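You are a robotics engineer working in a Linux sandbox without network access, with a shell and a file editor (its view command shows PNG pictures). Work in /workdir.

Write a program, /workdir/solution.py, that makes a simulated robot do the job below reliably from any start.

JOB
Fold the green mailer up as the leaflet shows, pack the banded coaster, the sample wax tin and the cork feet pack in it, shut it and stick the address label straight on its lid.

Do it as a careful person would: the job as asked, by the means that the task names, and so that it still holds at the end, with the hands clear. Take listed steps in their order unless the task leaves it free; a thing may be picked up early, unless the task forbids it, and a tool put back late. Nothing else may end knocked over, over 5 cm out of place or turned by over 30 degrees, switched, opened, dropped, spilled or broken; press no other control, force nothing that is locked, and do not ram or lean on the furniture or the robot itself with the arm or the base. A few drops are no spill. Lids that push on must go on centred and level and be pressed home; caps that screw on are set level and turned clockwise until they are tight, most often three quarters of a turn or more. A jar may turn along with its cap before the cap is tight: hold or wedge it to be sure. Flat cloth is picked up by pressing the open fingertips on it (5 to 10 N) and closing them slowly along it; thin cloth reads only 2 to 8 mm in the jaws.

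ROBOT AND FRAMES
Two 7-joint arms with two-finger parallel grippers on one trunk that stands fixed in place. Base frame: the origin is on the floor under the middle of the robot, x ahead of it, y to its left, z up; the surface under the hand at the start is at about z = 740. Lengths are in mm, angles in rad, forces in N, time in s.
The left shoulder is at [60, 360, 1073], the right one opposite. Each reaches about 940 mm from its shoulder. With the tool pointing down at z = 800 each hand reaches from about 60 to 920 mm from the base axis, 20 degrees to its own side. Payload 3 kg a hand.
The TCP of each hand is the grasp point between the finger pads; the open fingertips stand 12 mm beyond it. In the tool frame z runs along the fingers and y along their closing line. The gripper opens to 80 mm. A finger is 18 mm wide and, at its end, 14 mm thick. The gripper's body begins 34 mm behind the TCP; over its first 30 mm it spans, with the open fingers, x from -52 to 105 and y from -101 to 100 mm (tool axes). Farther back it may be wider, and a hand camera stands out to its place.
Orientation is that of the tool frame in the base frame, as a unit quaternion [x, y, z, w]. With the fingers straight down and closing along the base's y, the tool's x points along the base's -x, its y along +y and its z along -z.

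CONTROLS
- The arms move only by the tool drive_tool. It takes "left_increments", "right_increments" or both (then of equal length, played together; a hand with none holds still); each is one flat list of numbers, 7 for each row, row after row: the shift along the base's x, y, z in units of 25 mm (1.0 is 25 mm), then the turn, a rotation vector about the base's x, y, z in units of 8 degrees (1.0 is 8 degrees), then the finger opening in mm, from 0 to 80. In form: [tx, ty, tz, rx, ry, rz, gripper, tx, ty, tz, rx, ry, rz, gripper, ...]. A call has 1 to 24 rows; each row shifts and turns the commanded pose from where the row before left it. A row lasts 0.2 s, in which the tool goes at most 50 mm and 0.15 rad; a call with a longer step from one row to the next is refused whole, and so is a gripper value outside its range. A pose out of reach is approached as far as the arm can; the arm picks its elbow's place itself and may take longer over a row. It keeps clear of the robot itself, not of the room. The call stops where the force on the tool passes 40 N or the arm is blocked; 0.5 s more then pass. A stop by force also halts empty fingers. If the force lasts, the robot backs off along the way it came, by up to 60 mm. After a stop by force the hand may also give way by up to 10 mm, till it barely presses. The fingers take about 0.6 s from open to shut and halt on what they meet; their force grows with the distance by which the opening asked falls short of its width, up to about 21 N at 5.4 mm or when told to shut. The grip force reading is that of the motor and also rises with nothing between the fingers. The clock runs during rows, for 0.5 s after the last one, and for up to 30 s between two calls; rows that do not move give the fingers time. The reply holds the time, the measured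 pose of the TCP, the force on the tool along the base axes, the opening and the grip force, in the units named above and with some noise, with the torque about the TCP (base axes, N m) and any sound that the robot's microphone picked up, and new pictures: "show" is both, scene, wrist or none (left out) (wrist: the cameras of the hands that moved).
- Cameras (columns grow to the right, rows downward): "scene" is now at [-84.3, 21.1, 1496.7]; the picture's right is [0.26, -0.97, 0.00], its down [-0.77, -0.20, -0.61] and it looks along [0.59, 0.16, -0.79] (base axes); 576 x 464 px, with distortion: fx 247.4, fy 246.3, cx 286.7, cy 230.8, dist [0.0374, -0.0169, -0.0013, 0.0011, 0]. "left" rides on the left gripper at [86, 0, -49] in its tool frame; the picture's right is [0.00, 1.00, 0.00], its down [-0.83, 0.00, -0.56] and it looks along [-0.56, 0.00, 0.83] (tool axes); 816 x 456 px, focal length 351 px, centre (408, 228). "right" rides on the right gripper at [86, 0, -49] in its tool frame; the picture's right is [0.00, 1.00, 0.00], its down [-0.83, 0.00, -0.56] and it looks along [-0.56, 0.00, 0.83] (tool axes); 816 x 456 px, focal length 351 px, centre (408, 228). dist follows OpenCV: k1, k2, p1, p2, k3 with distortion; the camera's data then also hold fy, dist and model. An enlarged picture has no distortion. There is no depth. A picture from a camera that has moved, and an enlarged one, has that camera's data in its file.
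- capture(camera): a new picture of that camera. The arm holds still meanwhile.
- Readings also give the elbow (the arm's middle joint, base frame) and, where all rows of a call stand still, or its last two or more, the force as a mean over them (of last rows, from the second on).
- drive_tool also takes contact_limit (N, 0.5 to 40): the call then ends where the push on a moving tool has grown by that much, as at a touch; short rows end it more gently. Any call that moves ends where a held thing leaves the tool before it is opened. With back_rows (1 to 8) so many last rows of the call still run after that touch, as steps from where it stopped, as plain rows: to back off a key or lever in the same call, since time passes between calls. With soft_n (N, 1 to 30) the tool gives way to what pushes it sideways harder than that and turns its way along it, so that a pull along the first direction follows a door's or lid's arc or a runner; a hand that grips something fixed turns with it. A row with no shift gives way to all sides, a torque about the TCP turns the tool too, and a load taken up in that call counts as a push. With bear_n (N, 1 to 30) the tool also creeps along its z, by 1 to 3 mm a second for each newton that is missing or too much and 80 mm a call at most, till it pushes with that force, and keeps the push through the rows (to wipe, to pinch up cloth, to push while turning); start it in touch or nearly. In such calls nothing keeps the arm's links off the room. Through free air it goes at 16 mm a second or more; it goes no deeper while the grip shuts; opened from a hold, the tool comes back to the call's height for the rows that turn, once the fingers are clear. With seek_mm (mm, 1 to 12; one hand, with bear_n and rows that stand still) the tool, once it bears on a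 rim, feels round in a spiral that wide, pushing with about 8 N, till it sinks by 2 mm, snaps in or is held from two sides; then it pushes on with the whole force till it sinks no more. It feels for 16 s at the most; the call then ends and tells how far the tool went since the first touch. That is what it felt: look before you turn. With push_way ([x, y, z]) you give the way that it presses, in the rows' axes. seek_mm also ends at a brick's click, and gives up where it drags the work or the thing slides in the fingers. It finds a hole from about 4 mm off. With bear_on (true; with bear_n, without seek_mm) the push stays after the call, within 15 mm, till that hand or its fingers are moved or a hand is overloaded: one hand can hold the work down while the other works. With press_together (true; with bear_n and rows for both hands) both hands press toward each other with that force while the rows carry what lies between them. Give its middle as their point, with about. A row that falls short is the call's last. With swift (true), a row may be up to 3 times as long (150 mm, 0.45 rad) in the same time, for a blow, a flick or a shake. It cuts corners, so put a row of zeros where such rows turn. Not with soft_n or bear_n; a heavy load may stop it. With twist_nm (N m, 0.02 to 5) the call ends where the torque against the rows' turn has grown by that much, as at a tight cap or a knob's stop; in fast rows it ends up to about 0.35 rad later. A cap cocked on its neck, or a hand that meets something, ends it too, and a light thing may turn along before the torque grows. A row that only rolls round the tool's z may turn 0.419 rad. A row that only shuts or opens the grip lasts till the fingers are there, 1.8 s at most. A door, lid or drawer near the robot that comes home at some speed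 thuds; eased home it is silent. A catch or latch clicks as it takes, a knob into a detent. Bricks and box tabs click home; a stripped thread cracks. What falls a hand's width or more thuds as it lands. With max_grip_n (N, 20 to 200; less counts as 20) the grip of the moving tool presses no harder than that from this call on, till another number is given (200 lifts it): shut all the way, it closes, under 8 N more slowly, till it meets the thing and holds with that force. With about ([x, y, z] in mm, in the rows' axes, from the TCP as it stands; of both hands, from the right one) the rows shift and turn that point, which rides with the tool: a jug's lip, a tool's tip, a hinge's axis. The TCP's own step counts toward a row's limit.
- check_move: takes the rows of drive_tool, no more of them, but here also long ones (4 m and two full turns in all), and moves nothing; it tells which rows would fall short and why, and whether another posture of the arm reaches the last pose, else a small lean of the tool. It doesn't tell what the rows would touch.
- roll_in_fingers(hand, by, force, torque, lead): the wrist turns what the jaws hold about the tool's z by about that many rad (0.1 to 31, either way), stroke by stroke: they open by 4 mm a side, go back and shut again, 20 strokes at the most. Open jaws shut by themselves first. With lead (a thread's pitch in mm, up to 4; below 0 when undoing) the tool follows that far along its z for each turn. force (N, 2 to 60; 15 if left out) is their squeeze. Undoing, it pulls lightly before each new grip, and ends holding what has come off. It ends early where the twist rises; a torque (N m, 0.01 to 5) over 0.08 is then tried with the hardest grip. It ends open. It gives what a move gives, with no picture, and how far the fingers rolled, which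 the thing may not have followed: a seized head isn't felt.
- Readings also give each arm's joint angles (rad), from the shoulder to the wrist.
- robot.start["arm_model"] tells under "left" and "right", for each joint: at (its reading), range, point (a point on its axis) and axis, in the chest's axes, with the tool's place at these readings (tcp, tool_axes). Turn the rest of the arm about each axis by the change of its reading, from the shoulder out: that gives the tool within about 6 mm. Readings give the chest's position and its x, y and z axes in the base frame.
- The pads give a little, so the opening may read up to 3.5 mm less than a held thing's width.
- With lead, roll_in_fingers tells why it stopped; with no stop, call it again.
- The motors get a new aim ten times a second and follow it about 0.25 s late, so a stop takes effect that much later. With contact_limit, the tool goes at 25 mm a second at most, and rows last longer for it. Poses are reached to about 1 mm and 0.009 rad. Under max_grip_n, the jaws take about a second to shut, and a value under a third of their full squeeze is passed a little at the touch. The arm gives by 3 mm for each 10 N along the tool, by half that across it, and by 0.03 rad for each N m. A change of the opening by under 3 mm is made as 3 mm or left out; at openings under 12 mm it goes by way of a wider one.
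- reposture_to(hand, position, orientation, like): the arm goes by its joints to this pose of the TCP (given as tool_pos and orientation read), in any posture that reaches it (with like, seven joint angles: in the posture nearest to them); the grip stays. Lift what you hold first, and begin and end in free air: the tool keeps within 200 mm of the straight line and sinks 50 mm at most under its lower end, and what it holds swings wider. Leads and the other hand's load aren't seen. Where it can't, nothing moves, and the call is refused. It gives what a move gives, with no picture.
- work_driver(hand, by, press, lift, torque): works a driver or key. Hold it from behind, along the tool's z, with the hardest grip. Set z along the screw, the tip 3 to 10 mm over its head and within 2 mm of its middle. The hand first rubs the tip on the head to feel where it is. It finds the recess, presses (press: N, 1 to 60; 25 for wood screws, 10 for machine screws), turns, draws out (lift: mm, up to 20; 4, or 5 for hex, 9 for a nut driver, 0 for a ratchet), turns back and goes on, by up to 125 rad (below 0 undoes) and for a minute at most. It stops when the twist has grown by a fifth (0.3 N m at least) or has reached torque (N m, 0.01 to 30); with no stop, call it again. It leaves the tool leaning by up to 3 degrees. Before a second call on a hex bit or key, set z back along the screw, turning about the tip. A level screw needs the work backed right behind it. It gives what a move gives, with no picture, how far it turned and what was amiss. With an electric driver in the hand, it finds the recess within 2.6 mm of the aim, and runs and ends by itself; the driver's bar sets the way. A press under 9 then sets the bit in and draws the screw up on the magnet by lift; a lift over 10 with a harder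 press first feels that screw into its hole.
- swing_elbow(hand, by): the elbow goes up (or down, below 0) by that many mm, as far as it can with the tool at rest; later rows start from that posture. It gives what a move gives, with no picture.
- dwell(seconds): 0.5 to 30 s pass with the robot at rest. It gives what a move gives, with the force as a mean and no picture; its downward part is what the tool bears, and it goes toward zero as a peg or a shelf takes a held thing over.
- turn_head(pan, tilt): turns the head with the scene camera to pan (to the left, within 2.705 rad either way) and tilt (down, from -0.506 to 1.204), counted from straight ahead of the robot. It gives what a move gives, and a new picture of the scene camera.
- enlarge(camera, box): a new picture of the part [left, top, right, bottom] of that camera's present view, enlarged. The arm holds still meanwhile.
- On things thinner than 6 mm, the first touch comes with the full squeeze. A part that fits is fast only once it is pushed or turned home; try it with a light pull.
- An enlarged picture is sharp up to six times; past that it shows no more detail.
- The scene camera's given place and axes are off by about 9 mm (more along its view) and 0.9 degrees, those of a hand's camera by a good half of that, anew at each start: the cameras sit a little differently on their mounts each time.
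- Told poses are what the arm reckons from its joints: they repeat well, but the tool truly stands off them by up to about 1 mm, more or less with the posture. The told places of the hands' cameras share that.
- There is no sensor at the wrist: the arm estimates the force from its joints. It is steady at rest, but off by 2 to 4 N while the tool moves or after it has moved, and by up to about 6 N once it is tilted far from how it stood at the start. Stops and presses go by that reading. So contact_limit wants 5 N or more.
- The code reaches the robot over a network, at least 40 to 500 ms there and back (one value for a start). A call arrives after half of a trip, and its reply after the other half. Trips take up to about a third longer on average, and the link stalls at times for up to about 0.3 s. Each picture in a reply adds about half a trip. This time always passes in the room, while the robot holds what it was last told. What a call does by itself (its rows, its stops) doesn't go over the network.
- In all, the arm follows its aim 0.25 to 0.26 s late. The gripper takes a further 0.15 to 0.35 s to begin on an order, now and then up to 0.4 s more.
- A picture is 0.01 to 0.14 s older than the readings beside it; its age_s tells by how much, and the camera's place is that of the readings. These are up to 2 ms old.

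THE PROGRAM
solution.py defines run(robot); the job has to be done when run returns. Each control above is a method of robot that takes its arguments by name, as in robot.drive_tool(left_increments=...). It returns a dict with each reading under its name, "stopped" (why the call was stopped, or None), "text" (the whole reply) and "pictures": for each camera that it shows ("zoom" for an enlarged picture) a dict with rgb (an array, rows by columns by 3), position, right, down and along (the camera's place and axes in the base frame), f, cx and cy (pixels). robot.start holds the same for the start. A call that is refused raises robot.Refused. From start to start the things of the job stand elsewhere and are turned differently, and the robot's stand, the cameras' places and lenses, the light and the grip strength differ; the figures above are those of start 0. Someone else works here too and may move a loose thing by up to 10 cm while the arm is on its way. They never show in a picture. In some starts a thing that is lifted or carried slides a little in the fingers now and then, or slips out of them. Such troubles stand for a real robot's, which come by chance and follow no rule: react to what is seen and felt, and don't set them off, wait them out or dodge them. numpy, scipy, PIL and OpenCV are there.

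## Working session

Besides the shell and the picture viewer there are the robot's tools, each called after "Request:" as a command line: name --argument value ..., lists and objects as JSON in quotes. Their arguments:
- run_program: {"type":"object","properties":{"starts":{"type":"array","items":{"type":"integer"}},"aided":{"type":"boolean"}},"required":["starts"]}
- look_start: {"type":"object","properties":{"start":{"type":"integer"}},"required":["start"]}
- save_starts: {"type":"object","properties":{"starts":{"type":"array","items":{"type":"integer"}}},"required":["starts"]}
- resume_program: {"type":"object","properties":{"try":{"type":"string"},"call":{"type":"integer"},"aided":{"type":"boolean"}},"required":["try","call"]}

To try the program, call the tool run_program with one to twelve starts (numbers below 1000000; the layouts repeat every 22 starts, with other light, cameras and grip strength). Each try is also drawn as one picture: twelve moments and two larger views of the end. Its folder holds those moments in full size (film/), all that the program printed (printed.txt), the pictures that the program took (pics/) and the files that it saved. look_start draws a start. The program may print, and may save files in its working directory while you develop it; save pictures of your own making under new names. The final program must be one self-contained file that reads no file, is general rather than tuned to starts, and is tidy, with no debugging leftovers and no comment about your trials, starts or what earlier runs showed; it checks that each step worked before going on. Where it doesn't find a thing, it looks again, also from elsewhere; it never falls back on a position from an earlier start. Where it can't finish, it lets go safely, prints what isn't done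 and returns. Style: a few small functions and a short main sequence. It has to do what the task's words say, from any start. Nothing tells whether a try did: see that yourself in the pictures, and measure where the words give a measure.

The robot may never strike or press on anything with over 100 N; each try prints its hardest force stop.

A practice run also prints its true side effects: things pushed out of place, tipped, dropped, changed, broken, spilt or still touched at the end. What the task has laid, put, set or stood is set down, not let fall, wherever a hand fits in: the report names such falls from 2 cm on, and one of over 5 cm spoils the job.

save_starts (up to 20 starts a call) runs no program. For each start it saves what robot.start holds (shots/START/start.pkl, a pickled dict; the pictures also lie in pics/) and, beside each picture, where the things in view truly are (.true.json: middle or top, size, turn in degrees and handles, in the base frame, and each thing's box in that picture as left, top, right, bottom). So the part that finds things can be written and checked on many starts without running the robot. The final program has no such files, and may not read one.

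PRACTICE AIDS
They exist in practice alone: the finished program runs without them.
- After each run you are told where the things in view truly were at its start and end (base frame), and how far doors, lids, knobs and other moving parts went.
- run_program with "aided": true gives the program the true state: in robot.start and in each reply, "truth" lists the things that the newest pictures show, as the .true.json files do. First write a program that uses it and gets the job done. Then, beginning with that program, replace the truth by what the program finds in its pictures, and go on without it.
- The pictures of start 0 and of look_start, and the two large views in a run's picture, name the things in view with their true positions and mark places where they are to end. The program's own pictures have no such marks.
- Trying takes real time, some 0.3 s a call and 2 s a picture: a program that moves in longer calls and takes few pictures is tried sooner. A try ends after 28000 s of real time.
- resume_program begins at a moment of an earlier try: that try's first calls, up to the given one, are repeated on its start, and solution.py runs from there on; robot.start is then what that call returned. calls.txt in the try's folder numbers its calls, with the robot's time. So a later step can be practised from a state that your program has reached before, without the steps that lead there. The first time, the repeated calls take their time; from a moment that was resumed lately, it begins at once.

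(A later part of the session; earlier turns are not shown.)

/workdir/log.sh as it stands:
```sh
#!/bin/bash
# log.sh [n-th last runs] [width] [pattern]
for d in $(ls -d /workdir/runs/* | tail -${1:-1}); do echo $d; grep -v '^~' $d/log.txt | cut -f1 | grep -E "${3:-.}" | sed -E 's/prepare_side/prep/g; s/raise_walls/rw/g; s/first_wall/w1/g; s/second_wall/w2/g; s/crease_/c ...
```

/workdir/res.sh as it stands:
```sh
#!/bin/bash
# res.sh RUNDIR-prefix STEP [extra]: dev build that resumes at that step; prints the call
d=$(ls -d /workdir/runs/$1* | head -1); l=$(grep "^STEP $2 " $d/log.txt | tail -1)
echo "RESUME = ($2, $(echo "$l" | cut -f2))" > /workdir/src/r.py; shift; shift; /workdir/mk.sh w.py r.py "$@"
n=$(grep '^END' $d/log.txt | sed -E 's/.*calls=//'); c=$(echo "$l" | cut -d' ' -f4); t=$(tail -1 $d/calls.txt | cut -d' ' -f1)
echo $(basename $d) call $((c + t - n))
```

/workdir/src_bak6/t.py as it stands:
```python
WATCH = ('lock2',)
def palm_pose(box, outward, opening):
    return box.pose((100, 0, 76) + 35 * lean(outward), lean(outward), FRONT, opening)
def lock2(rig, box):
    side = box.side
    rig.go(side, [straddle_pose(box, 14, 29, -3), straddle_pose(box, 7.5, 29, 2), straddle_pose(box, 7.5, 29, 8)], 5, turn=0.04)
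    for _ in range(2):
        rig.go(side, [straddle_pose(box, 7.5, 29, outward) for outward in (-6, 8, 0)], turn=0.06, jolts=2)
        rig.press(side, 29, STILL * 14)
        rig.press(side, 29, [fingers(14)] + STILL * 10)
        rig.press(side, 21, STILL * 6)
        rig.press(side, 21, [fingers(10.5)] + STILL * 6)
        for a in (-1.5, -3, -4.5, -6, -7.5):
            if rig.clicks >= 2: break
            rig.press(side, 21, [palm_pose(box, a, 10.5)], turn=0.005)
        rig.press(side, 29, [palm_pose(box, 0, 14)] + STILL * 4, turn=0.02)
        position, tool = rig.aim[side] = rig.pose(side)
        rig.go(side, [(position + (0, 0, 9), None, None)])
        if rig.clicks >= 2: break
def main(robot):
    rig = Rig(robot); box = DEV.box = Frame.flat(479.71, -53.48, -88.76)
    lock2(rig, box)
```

```bash
cd /workdir; sed -n 421,800p src/c_steps.py
```

```text
GRIPS = {'coaster': (91, [(0, 12, 48)]),
         'tin': (17, [(turn, 44, 62) for turn in range(-60, 91, 30)]),
         'cork': (17, [(0, 36, 56), (90, 70, 80)])}
Grip = namedtuple('Grip', 'height turn width opening pitch tool')


def grip_poses(place, grip):
    """A pose from which the hand's camera sees the thing, and the pose that takes it."""
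    tool = place.turn @ rot(UP, grip.turn) @ grip.tool
    return [(place.origin + (grip.height + 70) * tool[:, 2] / tool[2, 2], tool, grip.opening),
            (place.at((0, 0, grip.height + 20 * abs(tool[2, 1]))), tool, grip.opening)]


def best_grip(rig, eyes, name, place, view):
    """The grip that has room around it and suits the left arm."""
    (height, turns), options = GRIPS[name], []
    tilts = (0, 0), (12, 0), (24, 0), (0, 7), (12, 7), (12, 12), (22, 12)
    for (turn, width, opening), (pitch, roll), camera in product(turns, tilts, (-1, 1)):
        turned = place.moved((0, 0, 0), turn)
        aside = np.sign(turned.local(rig.arms[LEFT].points[1])[0])
        tool = rot(FRONT, -aside * roll) @ axes(DOWN, vec(0, camera, 0)) @ rot(FRONT, pitch)
        grip = Grip(height, turn, width, opening, pitch, tool)
        look, take = grip_poses(place, grip)
        cost = 0.2 * pitch + 0.6 * roll + width / 4 + (take[1][0, 0] > 0) - 20 * view.bareness(turned, width)
        options.append((cost + max(eyes.crowding(look), eyes.crowding(take)), grip))
    least, best = np.inf, None
    for cost, grip in sorted(options, key=lambda option: option[0]):
        if cost + 7 > least:
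            break
        look, take = grip_poses(place, grip)
        cost += rig.cost(LEFT, [raised(look, 80), look, take])
        if cost < least:
            least, best = cost, grip
    if not best or eyes.crowding(grip_poses(place, best)[1]) > 22:
        raise Snag('the %s is out of reach' % name)
    return best


def pick(rig, eyes, name):
    """Take a thing with the left hand; gives the grip."""
    place, view = eyes.find(name)
    grip = best_grip(rig, eyes, name, place, view)
    rig.enter(LEFT, grip_poses(place, grip))
    pose = grip_poses(eyes.refine(name, place), grip)[1]
    rig.go(LEFT, [raised(pose, 50), raised(pose, 30)], 20)
    rig.go(LEFT, [pose], 5, contact_limit=12)
    rig.go(LEFT, [fingers(0)])
    if not grip.width - 5 < rig.width(LEFT) < grip.width + 3:
        raise Snag('the %s is not in the fingers' % name)
    rig.holding[LEFT], rig.source = True, raised(pose, 0, 0)
    rig.begun.add(name)
    rig.go(LEFT, [raised(pose, 25, 0)], 10)
    rig.go(LEFT, [raised(pose, 180, 0)], 25)
    return grip


def over_mailer(rig, eyes, poses, height, side=LEFT):
    """Bring what the hand holds to the first of poses(box), wherever the mailer is by then."""
    for _ in range(3):
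        rig.enter(side, poses(eyes.box), height)
        if eyes.stayed():
            break
    return eyes.box


def set_down(rig, pose):
    """Lower the load to the pose, or till it touches."""
    if rig.width(LEFT) < 6:
        raise Snag('the load has slipped out of the fingers')
    rig.go(LEFT, [raised(pose, 20)], 10, contact_limit=12)
    rig.feel(LEFT, [pose])


def put_coaster(rig, eyes, grip):
    """Stand it on the floor, leaning, and let it down on one finger."""
    foot = vec(47, 5, 2.9)

    def held(box, angle, height=0):
        point = foot + 87 * lean(90 + angle) + 6 * lean(180 + angle) + (0, 0, height)
        position, tool, _ = box.pose(point, lean(angle - 90), FRONT)
        return position, tool @ rot(FRONT, grip.pitch), 0

    def propped(box):
        stages = (42, 18, 16), (36, 10, 16), (30, 4, 16), (24, 0, 15), (18, 0, 7)
        return [box.tip(foot + 95 * lean(90 + angle) + depth * lean(-outward) + 40 * lean(-90 - outward),
                        lean(-outward), FRONT, 80) for angle, outward, depth in stages]

    box = over_mailer(rig, eyes, lambda box: [held(box, 80, 150), held(box, 66)] + propped(box), CLEAR + 60)
    lower = propped(box)
    away = lower[-1][0] - 10 * box.axes[:, 0], *lower[-1][1:]
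    rig.go(LEFT, [held(box, 74, 85)], 15)
    set_down(rig, held(box, 66))
    rig.go(LEFT, [fingers(opening) for opening in (18, 26, 34, 42, 50, 58, 66, 74, 80)])
    rig.go(LEFT, lower + [away], 3)
    rig.go(LEFT, [raised(away, 150)], 20)


def put_flat(rig, eyes, grip):
    """The tin goes on the coaster, the cork feet beside it or, if held by their ends, in front of the tin."""
    point, outward, pitch = {44: ((25, 8, 15), -6, 7), 36: ((-58, 0, 7), 12, 0), 70: ((25, -35, 19), -6, 3)}[grip.width]
    opening = min(80, grip.width + 10)

    def held(box, height, opening=0):
        z, gap = lean(outward), 2 + grip.width / 2 * sin(abs(outward)) + 25 * sin(abs(grip.pitch - pitch))
        position, tool, _ = box.pose(point + vec(0, 0, height + gap) - 17 * z, z, FRONT)
        return position, tool @ rot(FRONT, pitch), opening

    box = over_mailer(rig, eyes, lambda box: [held(box, 130), held(box, 0)], CLEAR + 25)
    rig.go(LEFT, [held(box, 70)], 20)
    set_down(rig, held(box, 0))
    rig.go(LEFT, [fingers(opening)] + STILL + [held(box, 150, opening)], 20)


def is_packed(rig, eyes, name):
    """Look into the mailer, from a second place if need be."""
    poses = [eyes.box.pose(point, DOWN, FRONT, 80) for point in ((0, 0, 190), (-30, 0, 150))]
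    if np.linalg.norm(rig.pose(LEFT)[0] - poses[0][0]) > 150:
        rig.enter(LEFT, poses)
    for pose in poses:
        rig.go(LEFT, [pose] + STILL)
        eyes.locate()
        packed = eyes.lies_inside('lying coaster' if name == 'coaster' else name)
        if packed:
            break
    rig.park(LEFT)
    return packed


def pack(rig, eyes, name, put):
    if name not in rig.begun or not is_packed(rig, eyes, name):
        put(rig, eyes, pick(rig, eyes, name))
        if not is_packed(rig, eyes, name):
            raise Snag('the %s is not in the mailer' % name)


# ---------------------------------------------------------------- the lid

def wing_pose(box, angle, reach, opening, away=0):
    """From the side: the front fingertip behind the lid's wing, which is folded by this angle."""
    point = vec(92.2 + reach * cos(angle) + 1.5 * sin(angle) + 4.5, 63.8 - reach * sin(angle) + 1.5 * cos(angle), 125)
    point[1] += opening / 2 + 14 * np.clip((105 - angle) / 30, 0, 1)
    return box.tip(point - away * lean(60), lean(60), (1, 0, -1), opening)


def crease_wing(rig, box):
    """Sweep the wing round against the lid and pinch it there, so that it stays square."""
    sweep = [wing_pose(box, *point) for point in
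             ((-27, 46, 20), (0, 40, 20), (25, 40, 20), (50, 40, 40), (75, 38, 60), (100, 36, 70), (120, 34, 70))]
    pinch = [wing_pose(box, angle, -21 / cos(angle), 3 - 21 * sin(angle) / cos(angle)) for angle in (130, 140, 150)]
    rig.enter(box.side, sweep)
    rig.go(box.side, sweep[1:], 10)
    rig.go(box.side, pinch[:2] + [raised(pinch[2], 0, 12)] + STILL * 3, 6)
    rig.wait(4)
    rig.go(box.side, [sweep[-1], wing_pose(box, 90, 36, 70), wing_pose(box, 90, 36, 70, 60)], 15)


def tuck_pose(box, lid, tuck, opening=0, away=0):
    """The grip on the tuck flap; lid is the lid's angle over the shut box."""
    point = LID_CREASE + (58, 0, 0) - 124.4 * along(lid) - (35 + away) * along(lid - tuck)
    return box.pose(point, along(lid - tuck), OUT, opening)


def crease_tuck(rig, box):
    bend = [tuck_pose(box, 90 + 2.5 * k, 17.5 * k) for k in range(1, 7)]
    rig.enter(box.side, [tuck_pose(box, 90, 0, 40, 100), tuck_pose(box, 90, 0, 40)] + bend)
    rig.go(box.side, [tuck_pose(box, 90, 0, 40)], 20)
    grip_card(rig, box.side)
    rig.go(box.side, bend, 12)
    rig.wait(2)
    rig.go(box.side, [tuck_pose(box, 98, 75), tuck_pose(box, 90, 55), fingers(50)] + STILL
           + [tuck_pose(box, 90, 55, 50, 90)], 20)


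def vee_pose(box, lid, tuck, dip, depth, slack=0):
    """The crease between lid and tuck flap wedged this deep between the fingertips."""
    rear, fore = dip - lid, lid - tuck + 180 - dip
    back, front = (depth * sin(rear) + 1.45) / cos(rear) + slack, (depth * sin(fore) + 1.45) / cos(fore)
    point = LID_CREASE - 124.4 * along(lid) + depth * along(dip) + (back - front) / 2 * along(dip - 90)
    return box.tip(point, along(dip), OUT, min(80, back + front))


def swing_lid(rig, eyes, start):
    """Fold the tuck flap under and keep it so while the lid swings down from this angle."""
    box = eyes.box

    def over(shift, height, dip):
        point = LID_CREASE - (124.4 + height) * along(start) + shift * along(start - 90) + 37 * along(dip - 90)
        return box.tip(point, along(dip), OUT, 60)

    near = [over(-40, 55, start), over(-42, 20, start), over(-45, 0, start + 8)]
    swing = [vee_pose(box, start, 104, start + 20, 20, 6), vee_pose(box, start - 2, 114, start + 23, 27)]
    swing += [vee_pose(box, lid, 123, lid + 25, 31) for lid in np.linspace(start - 4, 21, 8)]
    rig.enter(RIGHT, near + swing)
    eyes.recheck()
    rig.go(RIGHT, near, 12)
    rig.go(RIGHT, swing, 8)
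    rig.go(RIGHT, [push_pose(box, 21, 62, swing[-1][2]), push_pose(box, 19, 76, 50), push_pose(box, 17)], 5)


def push_pose(box, lid, dip=90, opening=60):
    """The rear fingertip on the lid."""
    point = LID_CREASE - 90 * along(lid) + 1.5 * along(lid - 90) - opening / 2 * along(dip - 90)
    return box.tip(point, along(dip), OUT, opening)


def shut(rig, eyes):
    if eyes.seen['lid', 0] < 60:
        swing_lid(rig, eyes, min(90, 90 - eyes.seen['lid', 0]))
    else:
        rig.enter(RIGHT, [push_pose(eyes.box, 30), push_pose(eyes.box, 0)])
    rig.go(RIGHT, [push_pose(eyes.box, 1)], 4)
    rig.press(RIGHT, 12)
    gap = rig.pose(RIGHT)[0][2] - push_pose(eyes.box, 0)[0][2]
    rig.go(RIGHT, [push_pose(eyes.box, 30)], 6)
    rig.park(RIGHT)
    eyes.locate(lid=91, tuck=89)
    eyes.demand(lid=86, tuck=80)
    if gap > 0:
        raise Snag('the lid does not go home')


def crease_lid(rig, eyes, side, tuck):
    """Crease this side's wing, and the tuck flap too if asked, while the other hand holds the box."""
    if not tuck:
        eyes.chart()
    u = 52 if tuck else 75
    hold_front(rig, eyes, -side, 90, u)
    if not tuck:
        eyes.locate()
        shift_mailer(rig, eyes, -side, CREASING)
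    box = eyes.locate().on(side)
    crease_wing(rig, box)
    if tuck:
        crease_tuck(rig, box)
    rig.park(side)
    if tuck:
        box = shift_mailer(rig, eyes, -side, SHUTTING)
    rig.go(-side, [fingers(36)] + STILL)
    rig.go(-side, [box.on(-side).tip((u, v, z), DOWN, OUT) for v, z in ((-64, 73), (-124, 78))], 20)
    rig.park(-side)
    eyes.locate(side, wing=91, tuck=56 * tuck)
    eyes.demand(side, wing=84, tuck=35 if tuck else -20)


# ---------------------------------------------------------------- the label

Pinch = namedtuple('Pinch', 'side dip skew')


def pinch_pose(frame, pinch, point, dip, opening, away=0):
    """From the front and askew, with the jaws closing on the faces of a sheet that dips along v."""
    skew = rot(along(dip - 90), pinch.skew)
    return frame.on(pinch.side).tip(point - away * skew @ along(dip), skew @ along(dip), -skew @ OUT, opening)


def peel_poses(feeder, pinch):
    """Up to the end that stands out of the feeder, and away with it."""
    stages = (0, 36, 40), (0, 36, 0), (15, 0, 0), (50, 0, 0), (150, 0, 0)
    return [pinch_pose(feeder, pinch, vec(0, -45 + min(8, height / 6), 80 + height), pinch.dip, opening, away)
            for height, opening, away in stages]


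def label_pose(box, pinch, slope, height=0, opening=0, back=0):
    """The label's far end at the back of the lid, and its near end in the fingers."""
    chord = 102 - max(0, 46 - slope) ** 2 / 400
    return pinch_pose(box, pinch, (0, 57 - back, 69 + height) - chord * along(slope), 52, opening)


def take_label(rig, eyes):
    """Peel it off with the hand and at the slant that suit best; gives that pinch."""
    def cost(pinch):
        poses = peel_poses(feeder, pinch)
        return rig.cost(pinch.side, poses[-1:] + poses[:2]) + 0.15 * pinch.dip - 0.1 * pinch.skew + 3 * pinch.side

    feeder, _ = eyes.find('label')
    pinch = min(map(Pinch._make, product(HAND, (38, 45, 52), (14, 22, 30))), key=cost)
    poses = peel_poses(feeder, pinch)
    rig.enter(pinch.side, poses[:2])
    rig.go(pinch.side, poses[1:2], 10)
    rig.go(pinch.side, [fingers(0)] + STILL)
    rig.go(pinch.side, poses[2:4], 6)
    rig.go(pinch.side, poses[4:], 15)
    return pinch


def lay_label(rig, eyes, pinch):
    """Touch the far end down, lay the rest toward the front and let go while the other hand holds it."""
    side = pinch.side
    box = over_mailer(rig, eyes, lambda box: [label_pose(box, pinch, 59, 50), label_pose(box, pinch, 12)], CLEAR, side)
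    rig.go(side, [label_pose(box, pinch, 59, 10)], 20)
    rig.go(side, [label_pose(box, pinch, slope) for slope in (59, 54, 46, 36, 26, 18, 13)], 5)
    rig.enter(-side, [box.on(-side).tip((15, 40, 79), (-0.6, -0.3, -1), OUT, 0)])
    rig.press(-side, 6, bear_on=True)
    rig.go(side, [label_pose(box, pinch, 13, 0, 6), label_pose(box, pinch, 13, 5, 16)] + STILL
           + [label_pose(box, pinch, 13, 5, 16, 35)], 3)
    rig.park(side)
    rig.park(-side)


def stick_label(rig, eyes):
    if not eyes.label_on_lid():
        lay_label(rig, eyes, take_label(rig, eyes))
    if not eyes.label_on_lid():
        raise Snag('the label is not on the lid')


def smooth_label(rig, eyes):
    def dab(v, height):
        return eyes.box.tip((0, v, 68 + height), DOWN, FRONT, 24)

    rig.enter(RIGHT, [dab(48, 10), dab(-48, 10)])
    for v in np.linspace(48, -48, 6):
        rig.go(RIGHT, [dab(v, 10), dab(v, 6)], 10)
        rig.press(RIGHT, 8)
        rig.aim[RIGHT] = rig.pose(RIGHT)
        rig.go(RIGHT, [dab(v, 14)], 10)
    rig.park(RIGHT)
    offset = eyes.label_on_lid()
    if not offset or abs(offset[1]) > 12 or abs(offset[2]) > 8:
        raise Snag('the label does not lie straight on the lid')


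STEPS = [
    ('find the blank', survey),
    ('raise the front and the back wall', raise_walls),
    ('fold the left ears in', fold_ears, LEFT, -172),
    ('fold the right ears in', fold_ears, RIGHT, HEEL),
    ('crease the right flap', crease_flap, RIGHT),
    ('roll the right wall over', close_side, RIGHT, first_wall),
    ('roll the left wall over', close_side, LEFT, second_wall),
    ('pack the coaster', pack, 'coaster', put_coaster),
    ('pack the tin', pack, 'tin', put_flat),
    ('pack the cork feet', pack, 'cork', put_flat),
    ('fold the left wing in', crease_lid, LEFT, False),
    ('fold the right wing and the tuck flap in', crease_lid, RIGHT, True),
    ('shut the lid', shut),
    ('stick the label on', stick_label),
    ('press the label down', smooth_label)]


def let_go(rig):
    """Put back what is carried, open both hands, draw them back along the fingers and park them."""
    if rig.source and rig.holding[LEFT] and rig.width(LEFT) > 6:
        rig.enter(LEFT, [raised(rig.source, 40)])
        rig.feel(LEFT, [rig.source])
    rig.source = None
    for side in HAND:
        position, tool = rig.aim[side] = rig.pose(side)
        if position[2] < CLEAR - 50:
            opening = min(80, rig.width(side) + 14)
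            rig.go(side, [fingers(opening)] + STILL + [(position - 60 * tool[:, 2], None, None)], 15)
            rig.rise(side)
    for side in HAND:
        rig.park(side)


def attempt(rig, eyes, step, details):
    """Do a step; if it goes wrong, let go, look again and begin it anew."""
    for again in range(4):
        try:
            if again:
                let_go(rig)
                if step is not survey:
                    eyes.locate()
            step(rig, eyes, *details)
            return True
        except (Snag, rig.robot.Refused) as snag:
            print('Trouble:', snag)
    return False


def run(robot):
    rig = Rig(robot)
    eyes = Eyes(rig)
    for number, (_, step, *details) in enumerate(STEPS):
        if not attempt(rig, eyes, step, details):
            with suppress(Snag, robot.Refused):
                let_go(rig)
            print('Not done:', '; '.join(task for task, *_ in STEPS[number:]))
            return
```

```bash
cd /workdir; cat src/hook.py src/full.py src/t.py src/w.py src/r.py
```

```text
import sys, pickle, os
from PIL import Image
np.set_printoptions(precision=1, suppress=True, linewidth=200)
class Dev:
    """stands between the program and the robot: logs, keeps truth and pictures"""
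    def __init__(s, robot):
        s.robot = robot; s.Refused = robot.Refused; s.mock = getattr(robot, 'mock', 0) is True; s.calls = 0; s.n = 0; s.things = {}; s.views = []; s.zs = 0; s.pics = []; s.box = None
        s.log = open('log.txt', 'w', buffering=1); sys.stdout = s.log
        s.start = robot.start
        if 'time' not in s.start: s.start = dict(robot.dwell(seconds=0.5)); s.calls = 1
        s.start = dict(s.start, arm_model=robot.start.get('arm_model') or ARM_MODEL); s.r = s.start; s.note(s.start)
    def note(s, r):
        s.n += 1
        if 'time' in r: s.r = r
        for x in r.get('truth') or []: s.things[x['name'].replace('green mailer ', '')] = dict(x, t=s.n)
    def where(s):
        f = sys._getframe(2); out = []
        while f and f.f_code.co_name not in ('run', '_run', 'main'):
            if 'self' not in f.f_locals and 's' not in f.f_locals and f.f_code.co_name not in ('attempt', '<lambda>', 'work', 'g', 'resumed'): out.append((f.f_code.co_name, f.f_lineno - f.f_code.co_firstlineno))
            f = f.f_back
        return out
    def __getattr__(s, name):
        def call(**kw):
            w = s.where(); tag = '/'.join(n for n, _ in w[::-1][:2]) + (':%d' % w[::-1][:2][-1][1] if w else '')
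            if s.mock: s.robot.tag = tag
            try: r = getattr(s.robot, name)(**kw)
            except s.Refused as e: print('REFUSED', tag, name, str(e)[:120], np.round(kw.get('like', 0), 2).tolist()); raise
            s.calls += 1; s.note(r)
            if name == 'turn_head': s.scene = r['pictures']['scene']
            if name in ('capture', 'enlarge'): s.pics.append((kw['camera'], list(r['pictures'].values())[0]))
            if name in ('drive_tool', 'reposture_to'):
                extra = [l[:170] for l in r['text'].split('\n') if l and not l.startswith(('time', 'left_', 'right_', 'chest', 'head', 'left joints', 'right joints', 'stops so', 'truth'))]
                if extra: print('#%d NOTE' % s.calls, tag, extra)
                if not s.mock:
                    k = s.calls; watch = name == 'drive_tool' and (r['stopped'] or any(n in WATCH for n, _ in w))
                    if watch: s.snap('scene')
                    print('%s%d' % ('#' if watch else '~', k), tag, s.line(watch), '\t', r['left_joint angles'], r['right_joint angles'])
                    if watch and EYES and EYES.box and (r['stopped'] or any(n in ZOOM or '%s:%d' % (n, l) in ZOOM for n, l in w)): s.zoom(tag)
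            return r
        return call
    def line(s, truth=True):
        r = s.r; M = s.box.turn if s.box else np.eye(3); out = ''
        if truth:
            t = s.things.get('green mailer', {})
            out = '| ' + s.angles() + ' | %s %s %s%s' % ([int(x) for x in t.get('centre', [])], t.get('yaw'), t.get('tilt'), '' if t.get('t') == s.n else '?')
        return out + ''.join(' %s %s %s' % (h[0].upper(), (M.T @ r[h + '_contact_force']).round().astype(int), r[h + '_grip_width']) for h in HAND.values())
    def angles(s):
        T = s.things
        for w, k in (('back wall', 'left back ear'), ('back wall', 'right back ear'), ('front wall', 'left front ear'), ('front wall', 'right front ear')):
            e = T.get(k)
            if e and e['t'] == s.n and T.get(w, {}).get('t') != s.n and T['green mailer']['tilt'] < 2:
                a = vec(*e['axis']); a *= np.sign(a[2]); a = rot(UP, -T['green mailer']['yaw']) @ a; T[w] = dict(now=np.degrees(np.arctan2(a[2], a[1] * (1 if 'back' in w else -1))), t=s.n)
        return ' '.join(''.join(w[0] for w in k.split()).upper() + '=%.4g' % round(v['now'], 1) for k, v in sorted(T.items()) if 'now' in v and v['t'] == s.n and abs(v['now']) > 1.5)
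    def snap(s, cam, box=None):
        r = s.robot.enlarge(camera=cam, box=box) if box else s.robot.capture(camera=cam); s.calls += 1; s.note(r)
        if cam == 'scene' and not box: s.scene = r['pictures'][cam]
        return r['pictures']['zoom' if box else cam]
    def window(s, half):
        p = s.scene; d = EYES.box.origin + (30, 0, 50) - p['position']; z = d @ p['along']
        x, y = p['cx'] + p['f'] * (d @ p['right']) / z, p['cy'] + p['f'] * (d @ p['down']) / z
        return [int(x - half * 1.24), int(y - half), int(x + half * 1.24), int(y + half)]
    def zoom(s, name):
        im = s.snap('scene', s.window(75))['rgb'].copy(); s.zs += 1; cv2.putText(im, name, (5, 22), 0, 0.6, (255, 255, 0), 2); Image.fromarray(im).save('z%02d.png' % s.zs)
    def true_box(s, prior):
        T = {k: v for k, v in s.things.items() if s.mock or v['t'] > s.fresh}; A = []; B = []; t = T.get('green mailer'); yaw = t['yaw'] if t else None
        if t and t['tilt'] < 3: A.append((0, 0)); B.append(t['centre'][:2])
        for k, a in {'left outer wall': (-103.2, 0), 'right outer wall': (103.2, 0), 'front wall': (0, -63.8), 'back wall': (0, 63.8)}.items():
            if 'pivot' in T.get(k, {}): A.append(a); B.append(T[k]['pivot'][:2])
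        if len(A) < 2 and yaw is None or not A: return None
        A = np.array(A, float); B = np.array(B, float); a = A - A.mean(0); b = B - B.mean(0)
        if len(A) > 1:
            y = np.degrees(np.arctan2((a[:, 0] * b[:, 1] - a[:, 1] * b[:, 0]).sum(), (a * b).sum())); yaw = y if yaw is None else np.clip(y, yaw - 0.5, yaw + 0.5)
        s.box = Frame.flat(*(B.mean(0) - rot(UP, yaw)[:2, :2] @ A.mean(0)), yaw)
        return s.box
EYES = None; TRIES = 3; RESUME = None
NAME = {k: (('', 'right ', 'left ')[k[1]] + dict(base='base', front='front wall', back='back wall', lid='lid', tuck='tuck flap', front_ear='front ear', back_ear='back ear', outer='outer wall', top='wall top', inner='inner wall', wing='lid wing')[k[0]]) for k in PANELS}
def state_of(e): return dict(errors={k: v.round(3).tolist() for k, v in e.errors.items()}, box=e.box and [*map(float, e.box.origin[:2].round(2)), round(float(e.box.yaw), 2)], angles={k: round(float(v), 1) for k, v in e.angles.items()}, table=e.table and [round(float(x)) for x in e.table[:2]])
def spy(name):
    f = getattr(Eyes, name)
    def g(e, *a, **kw):
        D = DEV; SCORES.clear(); D.pics = []; D.fresh = n0 = D.n; k = D.calls; before = state_of(e); w = D.where(); tag = '/'.join(n for n, _ in w[::-1][:2]); res = None; text = ''
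        try: res = f(e, *a, **kw); return res
        finally:
            T = {a: b for a, b in D.things.items() if b['t'] > n0}
            if name == 'locate':
                t = D.true_box(None); D.box = e.box; text = 'at %s ' % state_of(e)['box']
                if t: text += 'err %s ' % np.r_[t.local(e.box.origin)[:2], e.box.yaw - t.yaw]
                text += 'mis %.0f ' % View(D.pics[0][1], 'scene', e.errors).misfit(mailer_faces(e.box, e.seen))
                for c in PANELS:
                    tr = T.get(NAME[c], {}).get('now')
                    if (abs(e.seen[c]) > 3 or abs(tr or 0) > 3) and not (abs(e.seen[c] - 90) < 4 and abs((tr or 90) - 90) < 3 and c[0] not in ('wing', 'lid', 'tuck', 'front', 'back')): text += ''.join(w[0] for w in NAME[c].split()).upper() + ('=%.0f' % e.seen[c] if tr is None else '%.0f' % tr + ('(%.0f)' % e.seen[c] if abs(tr - e.seen[c]) > 3 else '')) + ' '
            elif name == 'lies_inside': text = '%s %s' % (a[0], res)
            elif name == 'label_on_lid': text = str(res and np.array(res))
            elif res is not None:
                res = res[0] if name == 'find' else res
                t = T.get(dict(coaster='coaster stand', tin='sample wax tin', cork='cork feet pack', label='address label')[a[0]]); text = '%s %s %.0f' % (a[0], res.origin[:2], res.yaw)
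                if t: text += ' err %s %.1f' % (res.origin[:2] - t['centre'][:2], (res.yaw - t['yaw'] + 45) % 90 - 45)
            print('@%d' % k, tag, name, text, '' if name == 'locate' else 'score %s' % np.round(SCORES, 2).tolist())
            D.views.append(dict(call=k, fn=name, args=[x if not isinstance(x, Frame) else [*x.origin[:2], x.yaw] for x in a], kw=kw, before=before, where=w, things=T, r={a: b for a, b in D.r.items() if a not in ('pictures', 'truth', 'text')},
                pics=[(c, dict(p, rgb=cv2.imencode('.png', p['rgb'])[1])) for c, p in D.pics]))
            pickle.dump(D.views, open('views.pkl', 'wb'))
    setattr(Eyes, name, g)
for _n in ('locate', 'find', 'refine', 'lies_inside', 'label_on_lid'): spy(_n)
SCORES = []; _spot = spot
def spot(*a):
    r = _spot(*a); SCORES.append(r[1]); return r
_best_grip = best_grip
def best_grip(rig, eyes, name, place, view):
    g = _best_grip(rig, eyes, name, place, view); p = grip_poses(place, g)[1]; print('GRIP', name, g[1:5], 'z', (100 * p[1][:, 2]).round(), 'x', (100 * p[1][:, 0]).round(), 'crowd %.0f' % eyes.crowding(p)); return g
_attempt = attempt
def attempt(rig, eyes, step, details):
    global EYES
    EYES = eyes; k = [i for i, x in enumerate(STEPS) if x[1] is step and list(x[2:]) == list(details)][0]; count = [0]
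    print('STEP %d call %d t=%.0f' % (k, DEV.calls, DEV.r['time']), step.__name__, '\t', state_of(eyes))
    def work(*a):
        count[0] += 1
        try: return step(*a)
        except Snag as e:
            if eyes.box: DEV.snap('scene'); print('SNAG', DEV.calls, e, DEV.line()); DEV.zoom('snag')
            if count[0] >= TRIES: raise Quit()
            raise
    return _attempt(rig, eyes, step if step is survey else work, details)
class Quit(Exception): pass
def PREP(rig, e, S, k):
    if k > 1:
        e.chart()
        if S.get('table'): e.table = e.table._replace(front=S['table'][0], back=S['table'][1])
def resumed(robot):
    global EYES
    k, S = RESUME; rig = Rig(robot); EYES = e = Eyes(rig)
    e.errors.update({a: vec(*b) for a, b in S['errors'].items()}); e.box = Frame.flat(*S['box']); e.angles = {**e.angles, **S['angles']}; e.seen = dict(e.angles); PREP(rig, e, S, k)
    for _, step, *details in STEPS[k:]:
        if not attempt(rig, e, step, details): return
_run = run
def run(robot):
    global DEV
    DEV = Dev(robot)
    try: (main if 'main' in globals() else resumed if RESUME else _run)(DEV)
    except Quit: pass
    print('END t=%.0f calls=%d' % (DEV.r['time'], DEV.calls))
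WATCH = ZOOM = ()
ARM_MODEL={'left': {'at': [0.02251, -0.51714, -0.01833, 2.57995, -0.01012, 1.07896, 0.01187], 'range': [[-2.86234, 2.86234], [-1.72788, 1.72788], [-2.86234, 2.86234], [0.10472, 3.03687], [-2.86234, 2.86234], [-0.57596, 3.12414], [-3.64774, 2.07694]], 'point': [[60.0, 360.0, 0.0], [60.0, 360.0, 0.0], [-96.2, 363.5, 274.7], [-24.5, 363.4, 315.5], [352.9, 359.9, 206.8], [352.9, 359.9, 206.8], [440.9, 358.9, 99.7]], 'axis': [[0.0, 0.0, -1.0], [0.0225, 0.9997, 0.0], [0.4942, -0.0111, -0.8693], [0.0066, 0.9999, -0.009], [-0.8813, 0.0101, 0.4724], [0.0113, 0.9999, -0.0001], [0.0001, 0.0001, 1.0]], 'slides': [False, False, False, False, False, False, False], 'tcp': [440.9, 358.9, -0.3], 'tool_axes': [[-1.0, -0.0005, 0.0001], [-0.0005, 1.0, -0.0001], [-0.0001, -0.0001, -1.0]]}, 'right': {'at': [0.40823, 0.44733, 0.08133, 1.41564, -0.03665, 1.28002, 0.49236], 'range': [[-2.86234, 2.86234], [-1.72788, 1.72788], [-2.86234, 2.86234], [0.10472, 3.03687], [-2.86234, 2.86234], [-0.57596, 3.12414], [-3.64774, 2.07694]], 'point': [[60.0, -360.0, 0.0], [60.0, -360.0, 0.0], [185.4, -305.7, 284.9], [250.8, -270.1, 249.3], [597.3, -87.8, 218.3], [597.3, -87.8, 218.3], [674.9, -46.2, 111.3]], 'axis': [[0.0, 0.0, 1.0], [-0.3971, 0.9178, 0.0], [0.397, 0.1717, 0.9016], [-0.4629, 0.8857, 0.0351], [0.8444, 0.4527, -0.2866], [-0.4725, 0.8813, 0.0], [0.0, 0.0, -1.0]], 'slides': [False, False, False, False, False, False, False], 'tcp': [674.9, -46.2, 11.3], 'tool_axes': [[-1.0, 0.0002, 0.0], [0.0002, 1.0, 0.0], [0.0, 0.0, -1.0]]}}
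TRIES = 4
_press = Rig.press
def _p(self, side, force, *a, **k):
    _press(self, side, force, *a, **k)
    if sys._getframe(1).f_code.co_name == 'shut': print('GAP %.1f' % (self.pose(RIGHT)[0][2] - push_pose(EYES.box, 0)[0][2]))
Rig.press = _p
_li = Eyes.lies_inside
def _l(e, name):
    n0 = DEV.n; r = _li(e, name)
    print('INSIDE', {k.split()[-2]: e.box.local(vec(*v['centre'])).round().tolist() for k, v in DEV.things.items() if v['t'] > n0 and k in ('banded coaster', 'sample wax tin', 'cork feet pack')})
    return r
Eyes.lies_inside = _l
_take = take_label
def take_label(rig, eyes):
    p = _take(rig, eyes); print('PINCH', tuple(p)); return p
WATCH = ('take_label', 'lay_label'); ZOOM = ('lay_label',)
TRIES = 1
WATCH = ()
RESUME = (13,  {'errors': {'scene': [-0.546, -1.299, -0.831, 0.484, -0.76, 0.032], 'left': [-0.234, -3.027, 0.964, -0.385, -0.063, 0.269], 'right': [-2.127, -1.607, 0.182, -0.284, 0.028, 0.11]}, 'box': [499.32, -70.68, -89.96], 'angles': {('base', 0): 0.0, ('front', 0): 88.3, ('back', 0): 88.8, ('lid', 0): 91.4, ('tuck', 0): 89.0, ('front_ear', -1): 90.0, ('back_ear', -1): 90.0, ('outer', -1): 90.0, ('top', -1): 90.0, ('inner', -1): 90.0, ('wing', -1): 90.3, ('front_ear', 1): 90.0, ('back_ear', 1): 90.0, ('outer', 1): 90.0, ('top', 1): 90.0, ('inner', 1): 90.0, ('wing', 1): 92.0}, 'table': [328, 892]})
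```

Request:
resume_program --try "145_start179" --call 412 --aided true

```text
start 179: the program ran to its end; ended at 1116 s after 75 calls; force stops 1, the hardest at 40 N; side effects: none; picture: runs/146_start179/film.png
truly, at the start (base frame, mm): green mailer middle [497.0, -46.0, 741.0], turned -65.0 degrees; banded coaster middle [435.0, 243.0, 791.0], turned -90.0 degrees; green mailer inside top [500.0, -44.0, 743.0], turned -65.0 degrees; sample wax tin middle [462.0, 342.0, 748.0], turned -66.0 degrees; cork feet pack middle [631.0, 312.0, 748.0], turned -113.0 degrees; address label middle [555.0, -417.0, 815.0], turned -112.0 degrees; coaster stand middle [435.0, 243.0, 748.0], turned -110.0 degrees; green mailer right outer wall middle [555.0, -170.0, 741.0], turned to 0.0 degrees (shut 90.0, open 0.0); green mailer right wall top middle [571.0, -203.0, 741.0], turned to 0.0 degrees (shut 90.0, open 0.0); green mailer right inner wall middle [587.0, -236.0, 741.0], turned to 0.0 degrees (shut 90.0, open 0.0); green mailer right back ear middle [639.0, -121.0, 741.0], turned to 0.0 degrees (shut 90.0, open 0.0); green mailer left inner wall middle [407.0, 144.0, 741.0], turned to 0.0 degrees (shut 90.0, open 0.0); green mailer right front ear middle [465.0, -204.0, 741.0], turned to -0.0 degrees (shut 90.0, open 0.0); green mailer left back ear middle [529.0, 111.0, 741.0], turned to 0.0 degrees (shut 90.0, open 0.0); green mailer left lid wing middle [622.0, 143.0, 741.0], turned to 0.0 degrees (shut 90.0, open 0.0); green mailer left wall top middle [422.0, 111.0, 741.0], turned to 0.0 degrees (shut 90.0, open 0.0)
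truly, at the end (base frame, mm): green mailer middle [498.0, -71.0, 741.0], turned -90.0 degrees; address label middle [495.0, -71.0, 808.0], turned -90.0 degrees; rod pad middle [397.0, 650.0, 759.0], turned -90.0 degrees; small gauge middle [557.0, 648.0, 768.0], turned -90.0 degrees; nut board middle [487.0, 708.0, 750.0], turned -90.0 degrees; label feeder middle [580.0, -427.0, 777.0], turned -112.0 degrees
truly, parts that move: green mailer right outer wall turns from 90 (shut) to 0 (open) degrees: 0 at the start, -1.6 to 90.4 on the way, 89.6 at the end; green mailer right wall top turns from 90 (shut) to 0 (open) degrees: 0 at the start, 0 to 94.9 on the way, 91.1 at the end; green mailer right inner wall turns from 90 (shut) to 0 (open) degrees: 0 at the start, 0 to 129 on the way, 88.3 at the end; green mailer right back ear turns from 90 (shut) to 0 (open) degrees: 0 at the start, 0 to 155.9 on the way, 89.6 at the end; green mailer left inner wall turns from 90 (shut) to 0 (open) degrees: 0 at the start, -0.1 to 108 on the way, 90.1 at the end; green mailer right front ear turns from 90 (shut) to 0 (open) degrees: -0 at the start, -0 to 147 on the way, 89.6 at the end; green mailer left back ear turns from 90 (shut) to 0 (open) degrees: 0 at the start, 0 to 154.5 on the way, 89.6 at the end; green mailer left lid wing turns from 90 (shut) to 0 (open) degrees: 0 at the start, -1.5 to 153.7 on the way, 90.1 at the end
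```

```bash
cd /workdir; ./log.sh 1 220 'SNAG|Trouble|Not done|END|GAP|label_on_lid|heard|leant|PINCH|NOTE|take_label|lay_label'; cat runs/146_start179/printed.txt | head
```

```text
/workdir/runs/146_start179
@2 stick_label label_on_lid None score [0.01]
@4 stick_label/take_label find label [ 557.2 -418. ] -112 err [ 2.2 -1. ] -0.5 score [0.86]
#7 stick_label/take_label:1 | BW=91.1 FW=89.4 L=91.1 RBE=89.6 RFE=89.6 RIW=88.1 RLW=91.8 ROW=89.6 RWT=91.2 TF=88.5 | [499, -71, 741] -90.0 0 L [-4  0 -1] 35.5 R [-1  2  0] 60.2 
#9 stick_label/take_label:1 | BW=91 FW=89.4 L=91.1 RBE=89.6 RFE=89.6 RIW=88.1 RLW=91.8 ROW=89.6 RWT=91.2 | [499, -71, 741] -90.0 0 L [-4 -2 -1] 35.5 R [0 2 0] 60.2 
#11 stick_label/take_label:1 | BW=91 FW=89.4 L=91.1 RBE=89.6 RFE=89.6 RIW=88.1 RLW=91.8 ROW=89.6 RWT=91.2 | [499, -71, 741] -90.0 0 L [-5 -4 19] 0.9 R [0 1 1] 60.2 
#13 stick_label/take_label:1 | BW=91 FW=89.4 L=91.1 RBE=89.6 RFE=89.6 RIW=88.1 RLW=91.8 ROW=89.6 RWT=91.2 | [499, -71, 741] -90.0 0 L [-4  0 -1] 0.3 R [0 2 0] 60.2 
#15 stick_label/take_label:1 | BW=91 FW=89.4 L=91.1 RBE=89.6 RFE=89.6 RIW=88.1 RLW=91.8 ROW=89.6 RWT=91.2 | [499, -71, 741] -90.0 0 L [-5 -2 -1] 0.3 R [-1  2  1] 60.2 
PINCH (-1, 45, 14)
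#17 stick_label/lay_label:3 | BW=91 FW=89.4 L=91.1 RBE=89.6 RFE=89.6 RIW=88.1 RLW=91.8 ROW=89.6 RWT=91.2 | [499, -71, 741] -90.0 0 L [-5 -1 -1] 0.3 R [0 2 0] 60.2 
#21 stick_label/lay_label:3 | BW=91 FW=89.3 LIW=90 LLW=90.2 LWT=89.4 L=91.1 RIW=88.1 RLW=91.8 RWT=91.2 TF=88.5 | [499, -71, 741] -90.0 0 L [-3 -2  0] 0.3 R [-1  0  1] 60.2 
@23 stick_label/lay_label locate at [497.65, -71.08, -90.09] err [ 0.5 -1.2  0.1] mis 0 FW89 BW91 L91 TF88 LLW90 RLW92  
#26 stick_label/lay_label:4 | BW=91 FW=89.3 LFE=89.6 LIW=90 LLW=90.2 LOW=89.6 LWT=89.4 L=91.1 RIW=88.1 RLW=91.8 RWT=91.2 TF=88.5 | [499, -71, 741] -90.0 0 L [-3 -1 -1] 0.3 R [-1  0  0] 60.2 
#29 stick_label/lay_label:5 | BW=91 FW=89.3 LFE=89.6 LIW=90 LLW=90.2 LWT=89.4 L=90.3 RFE=89.6 RIW=88.2 RLW=91.8 RWT=91.2 TF=89.4 | [498, -71, 741] -90.0 0 L [-2 -1 -1] 0.3 R [-1  1 -1] 60.2 
#33 stick_label/lay_label:6 | BW=91 FW=89.3 LFE=89.6 LLW=90.2 LWT=89.4 L=90.1 RBE=89.6 RIW=88.2 RLW=91.8 ROW=89.6 RWT=91.2 TF=89.5 | [497, -71, 741] -90.0 0 L [-3  0 -1] 0.3 R [-1  2  1] 0.0 
#36 stick_label/lay_label:7 | BW=91 FW=89.3 LFE=89.6 LLW=90.2 LWT=89.4 L=90.1 RBE=89.6 RIW=88.2 RLW=91.8 ROW=89.6 RWT=91.2 TF=89.6 | [497, -71, 741] -90.0 0 L [-3  0 -1] 0.3 R [0 1 6] 0.0 
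#39 stick_label/lay_label:8 | BW=91 FW=89.3 LFE=89.6 LLW=90.2 L=89.9 RBE=89.6 RFE=89.6 RIW=88.2 RLW=91.8 ROW=89.6 RWT=91.2 TF=89.8 | [497, -71, 741] -90.0 0 L [-5 -1  0] 15.5 R [0 1 6] 0.0 
#42 stick_label/lay_label:10 | BW=90.9 FW=89.4 LLW=90.1 LWT=89.4 L=89.9 RBE=89.6 RFE=89.6 RIW=88.2 RLW=91.8 ROW=89.6 RWT=91.2 TF=89.8 | [497, -71, 741] -90.0 0 L [-3 -2 -1] 15.5 R [0 2 6] 0.0 
#46 stick_label/lay_label:11 | BW=90.9 FW=89.4 LLW=90.1 LWT=89.3 L=89.9 RBE=89.6 RFE=89.6 RIW=88.2 RLW=91.8 ROW=89.6 RWT=91.2 TF=89.8 | [497, -71, 741] -90.0 0 L [-1  0  0] 15.5 R [-3  2 -3] 0.0 
@49 stick_label label_on_lid [ 0.8 -1.8 -0.5] score [0.9]
@73 smooth_label label_on_lid [ 1.2 -4.2 -0.5] score [0.87]
END t=1114 calls=75
```

```bash
cd /workdir; ./res.sh 145_start181 13 full.py t.py
```

```text
145_start181 call 414
```

Request:
resume_program --try "145_start181" --call 414 --aided true

```text
start 181: the program ran to its end; ended at 1079 s after 252 calls; force stops 1, the hardest at 40 N; side effects: none; picture: runs/147_start181/film.png
truly, at the start (base frame, mm): green mailer middle [527.0, -107.0, 741.0], turned -69.0 degrees; banded coaster middle [553.0, 321.0, 791.0], turned -90.0 degrees; green mailer inside top [531.0, -106.0, 743.0], turned -69.0 degrees; sample wax tin middle [553.0, 146.0, 748.0], turned 117.0 degrees; cork feet pack middle [635.0, 195.0, 748.0], turned -90.0 degrees; address label middle [499.0, -471.0, 815.0], turned -102.0 degrees; coaster stand middle [553.0, 321.0, 748.0], turned -91.0 degrees; green mailer right inner wall middle [604.0, -303.0, 741.0], turned to 0.0 degrees (shut 90.0, open 0.0); green mailer right wall top middle [591.0, -269.0, 741.0], turned to 0.0 degrees (shut 90.0, open 0.0); label feeder middle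 [525.0, -476.0, 777.0], turned -102.0 degrees; green mailer right outer wall middle [578.0, -235.0, 741.0], turned to 0.0 degrees (shut 90.0, open 0.0); green mailer left inner wall middle [450.0, 88.0, 741.0], turned to 0.0 degrees (shut 90.0, open 0.0); green mailer right front ear middle [485.0, -262.0, 741.0], turned to -0.0 degrees (shut 90.0, open 0.0); mailer leaflet middle [782.0, -448.0, 873.0], turned -90.0 degrees; green mailer left wall top middle [464.0, 55.0, 741.0], turned to 0.0 degrees (shut 90.0, open 0.0); green mailer left back ear middle [570.0, 48.0, 741.0], turned to 0.0 degrees (shut 90.0, open 0.0)
truly, at the end (base frame, mm): green mailer middle [489.0, -48.0, 741.0], turned -89.0 degrees; address label middle [486.0, -49.0, 808.0], turned -88.0 degrees; rod pad middle [397.0, 650.0, 759.0], turned -90.0 degrees; label feeder middle [525.0, -476.0, 777.0], turned -102.0 degrees; small gauge middle [557.0, 648.0, 768.0], turned -90.0 degrees; nut board middle [487.0, 708.0, 750.0], turned -90.0 degrees
truly, parts that move: green mailer right inner wall turns from 90 (shut) to 0 (open) degrees: 0 at the start, 0 to 130.2 on the way, 88.6 at the end; green mailer right wall top turns from 90 (shut) to 0 (open) degrees: 0 at the start, 0 to 94.9 on the way, 90.8 at the end; green mailer right outer wall turns from 90 (shut) to 0 (open) degrees: 0 at the start, -1.5 to 90.4 on the way, 89.6 at the end; green mailer left inner wall turns from 90 (shut) to 0 (open) degrees: 0 at the start, 0 to 106.6 on the way, 90 at the end; green mailer right front ear turns from 90 (shut) to 0 (open) degrees: -0 at the start, -0 to 151.1 on the way, 89.6 at the end; green mailer left wall top turns from 90 (shut) to 0 (open) degrees: 0 at the start, 0 to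 98.4 on the way, 89.4 at the end; green mailer left back ear turns from 90 (shut) to 0 (open) degrees: 0 at the start, 0 to 153.3 on the way, 89.6 at the end; green mailer right back ear turns from 90 (shut) to 0 (open) degrees: 0 at the start, 0 to 155.4 on the way, 89.6 at the end
```

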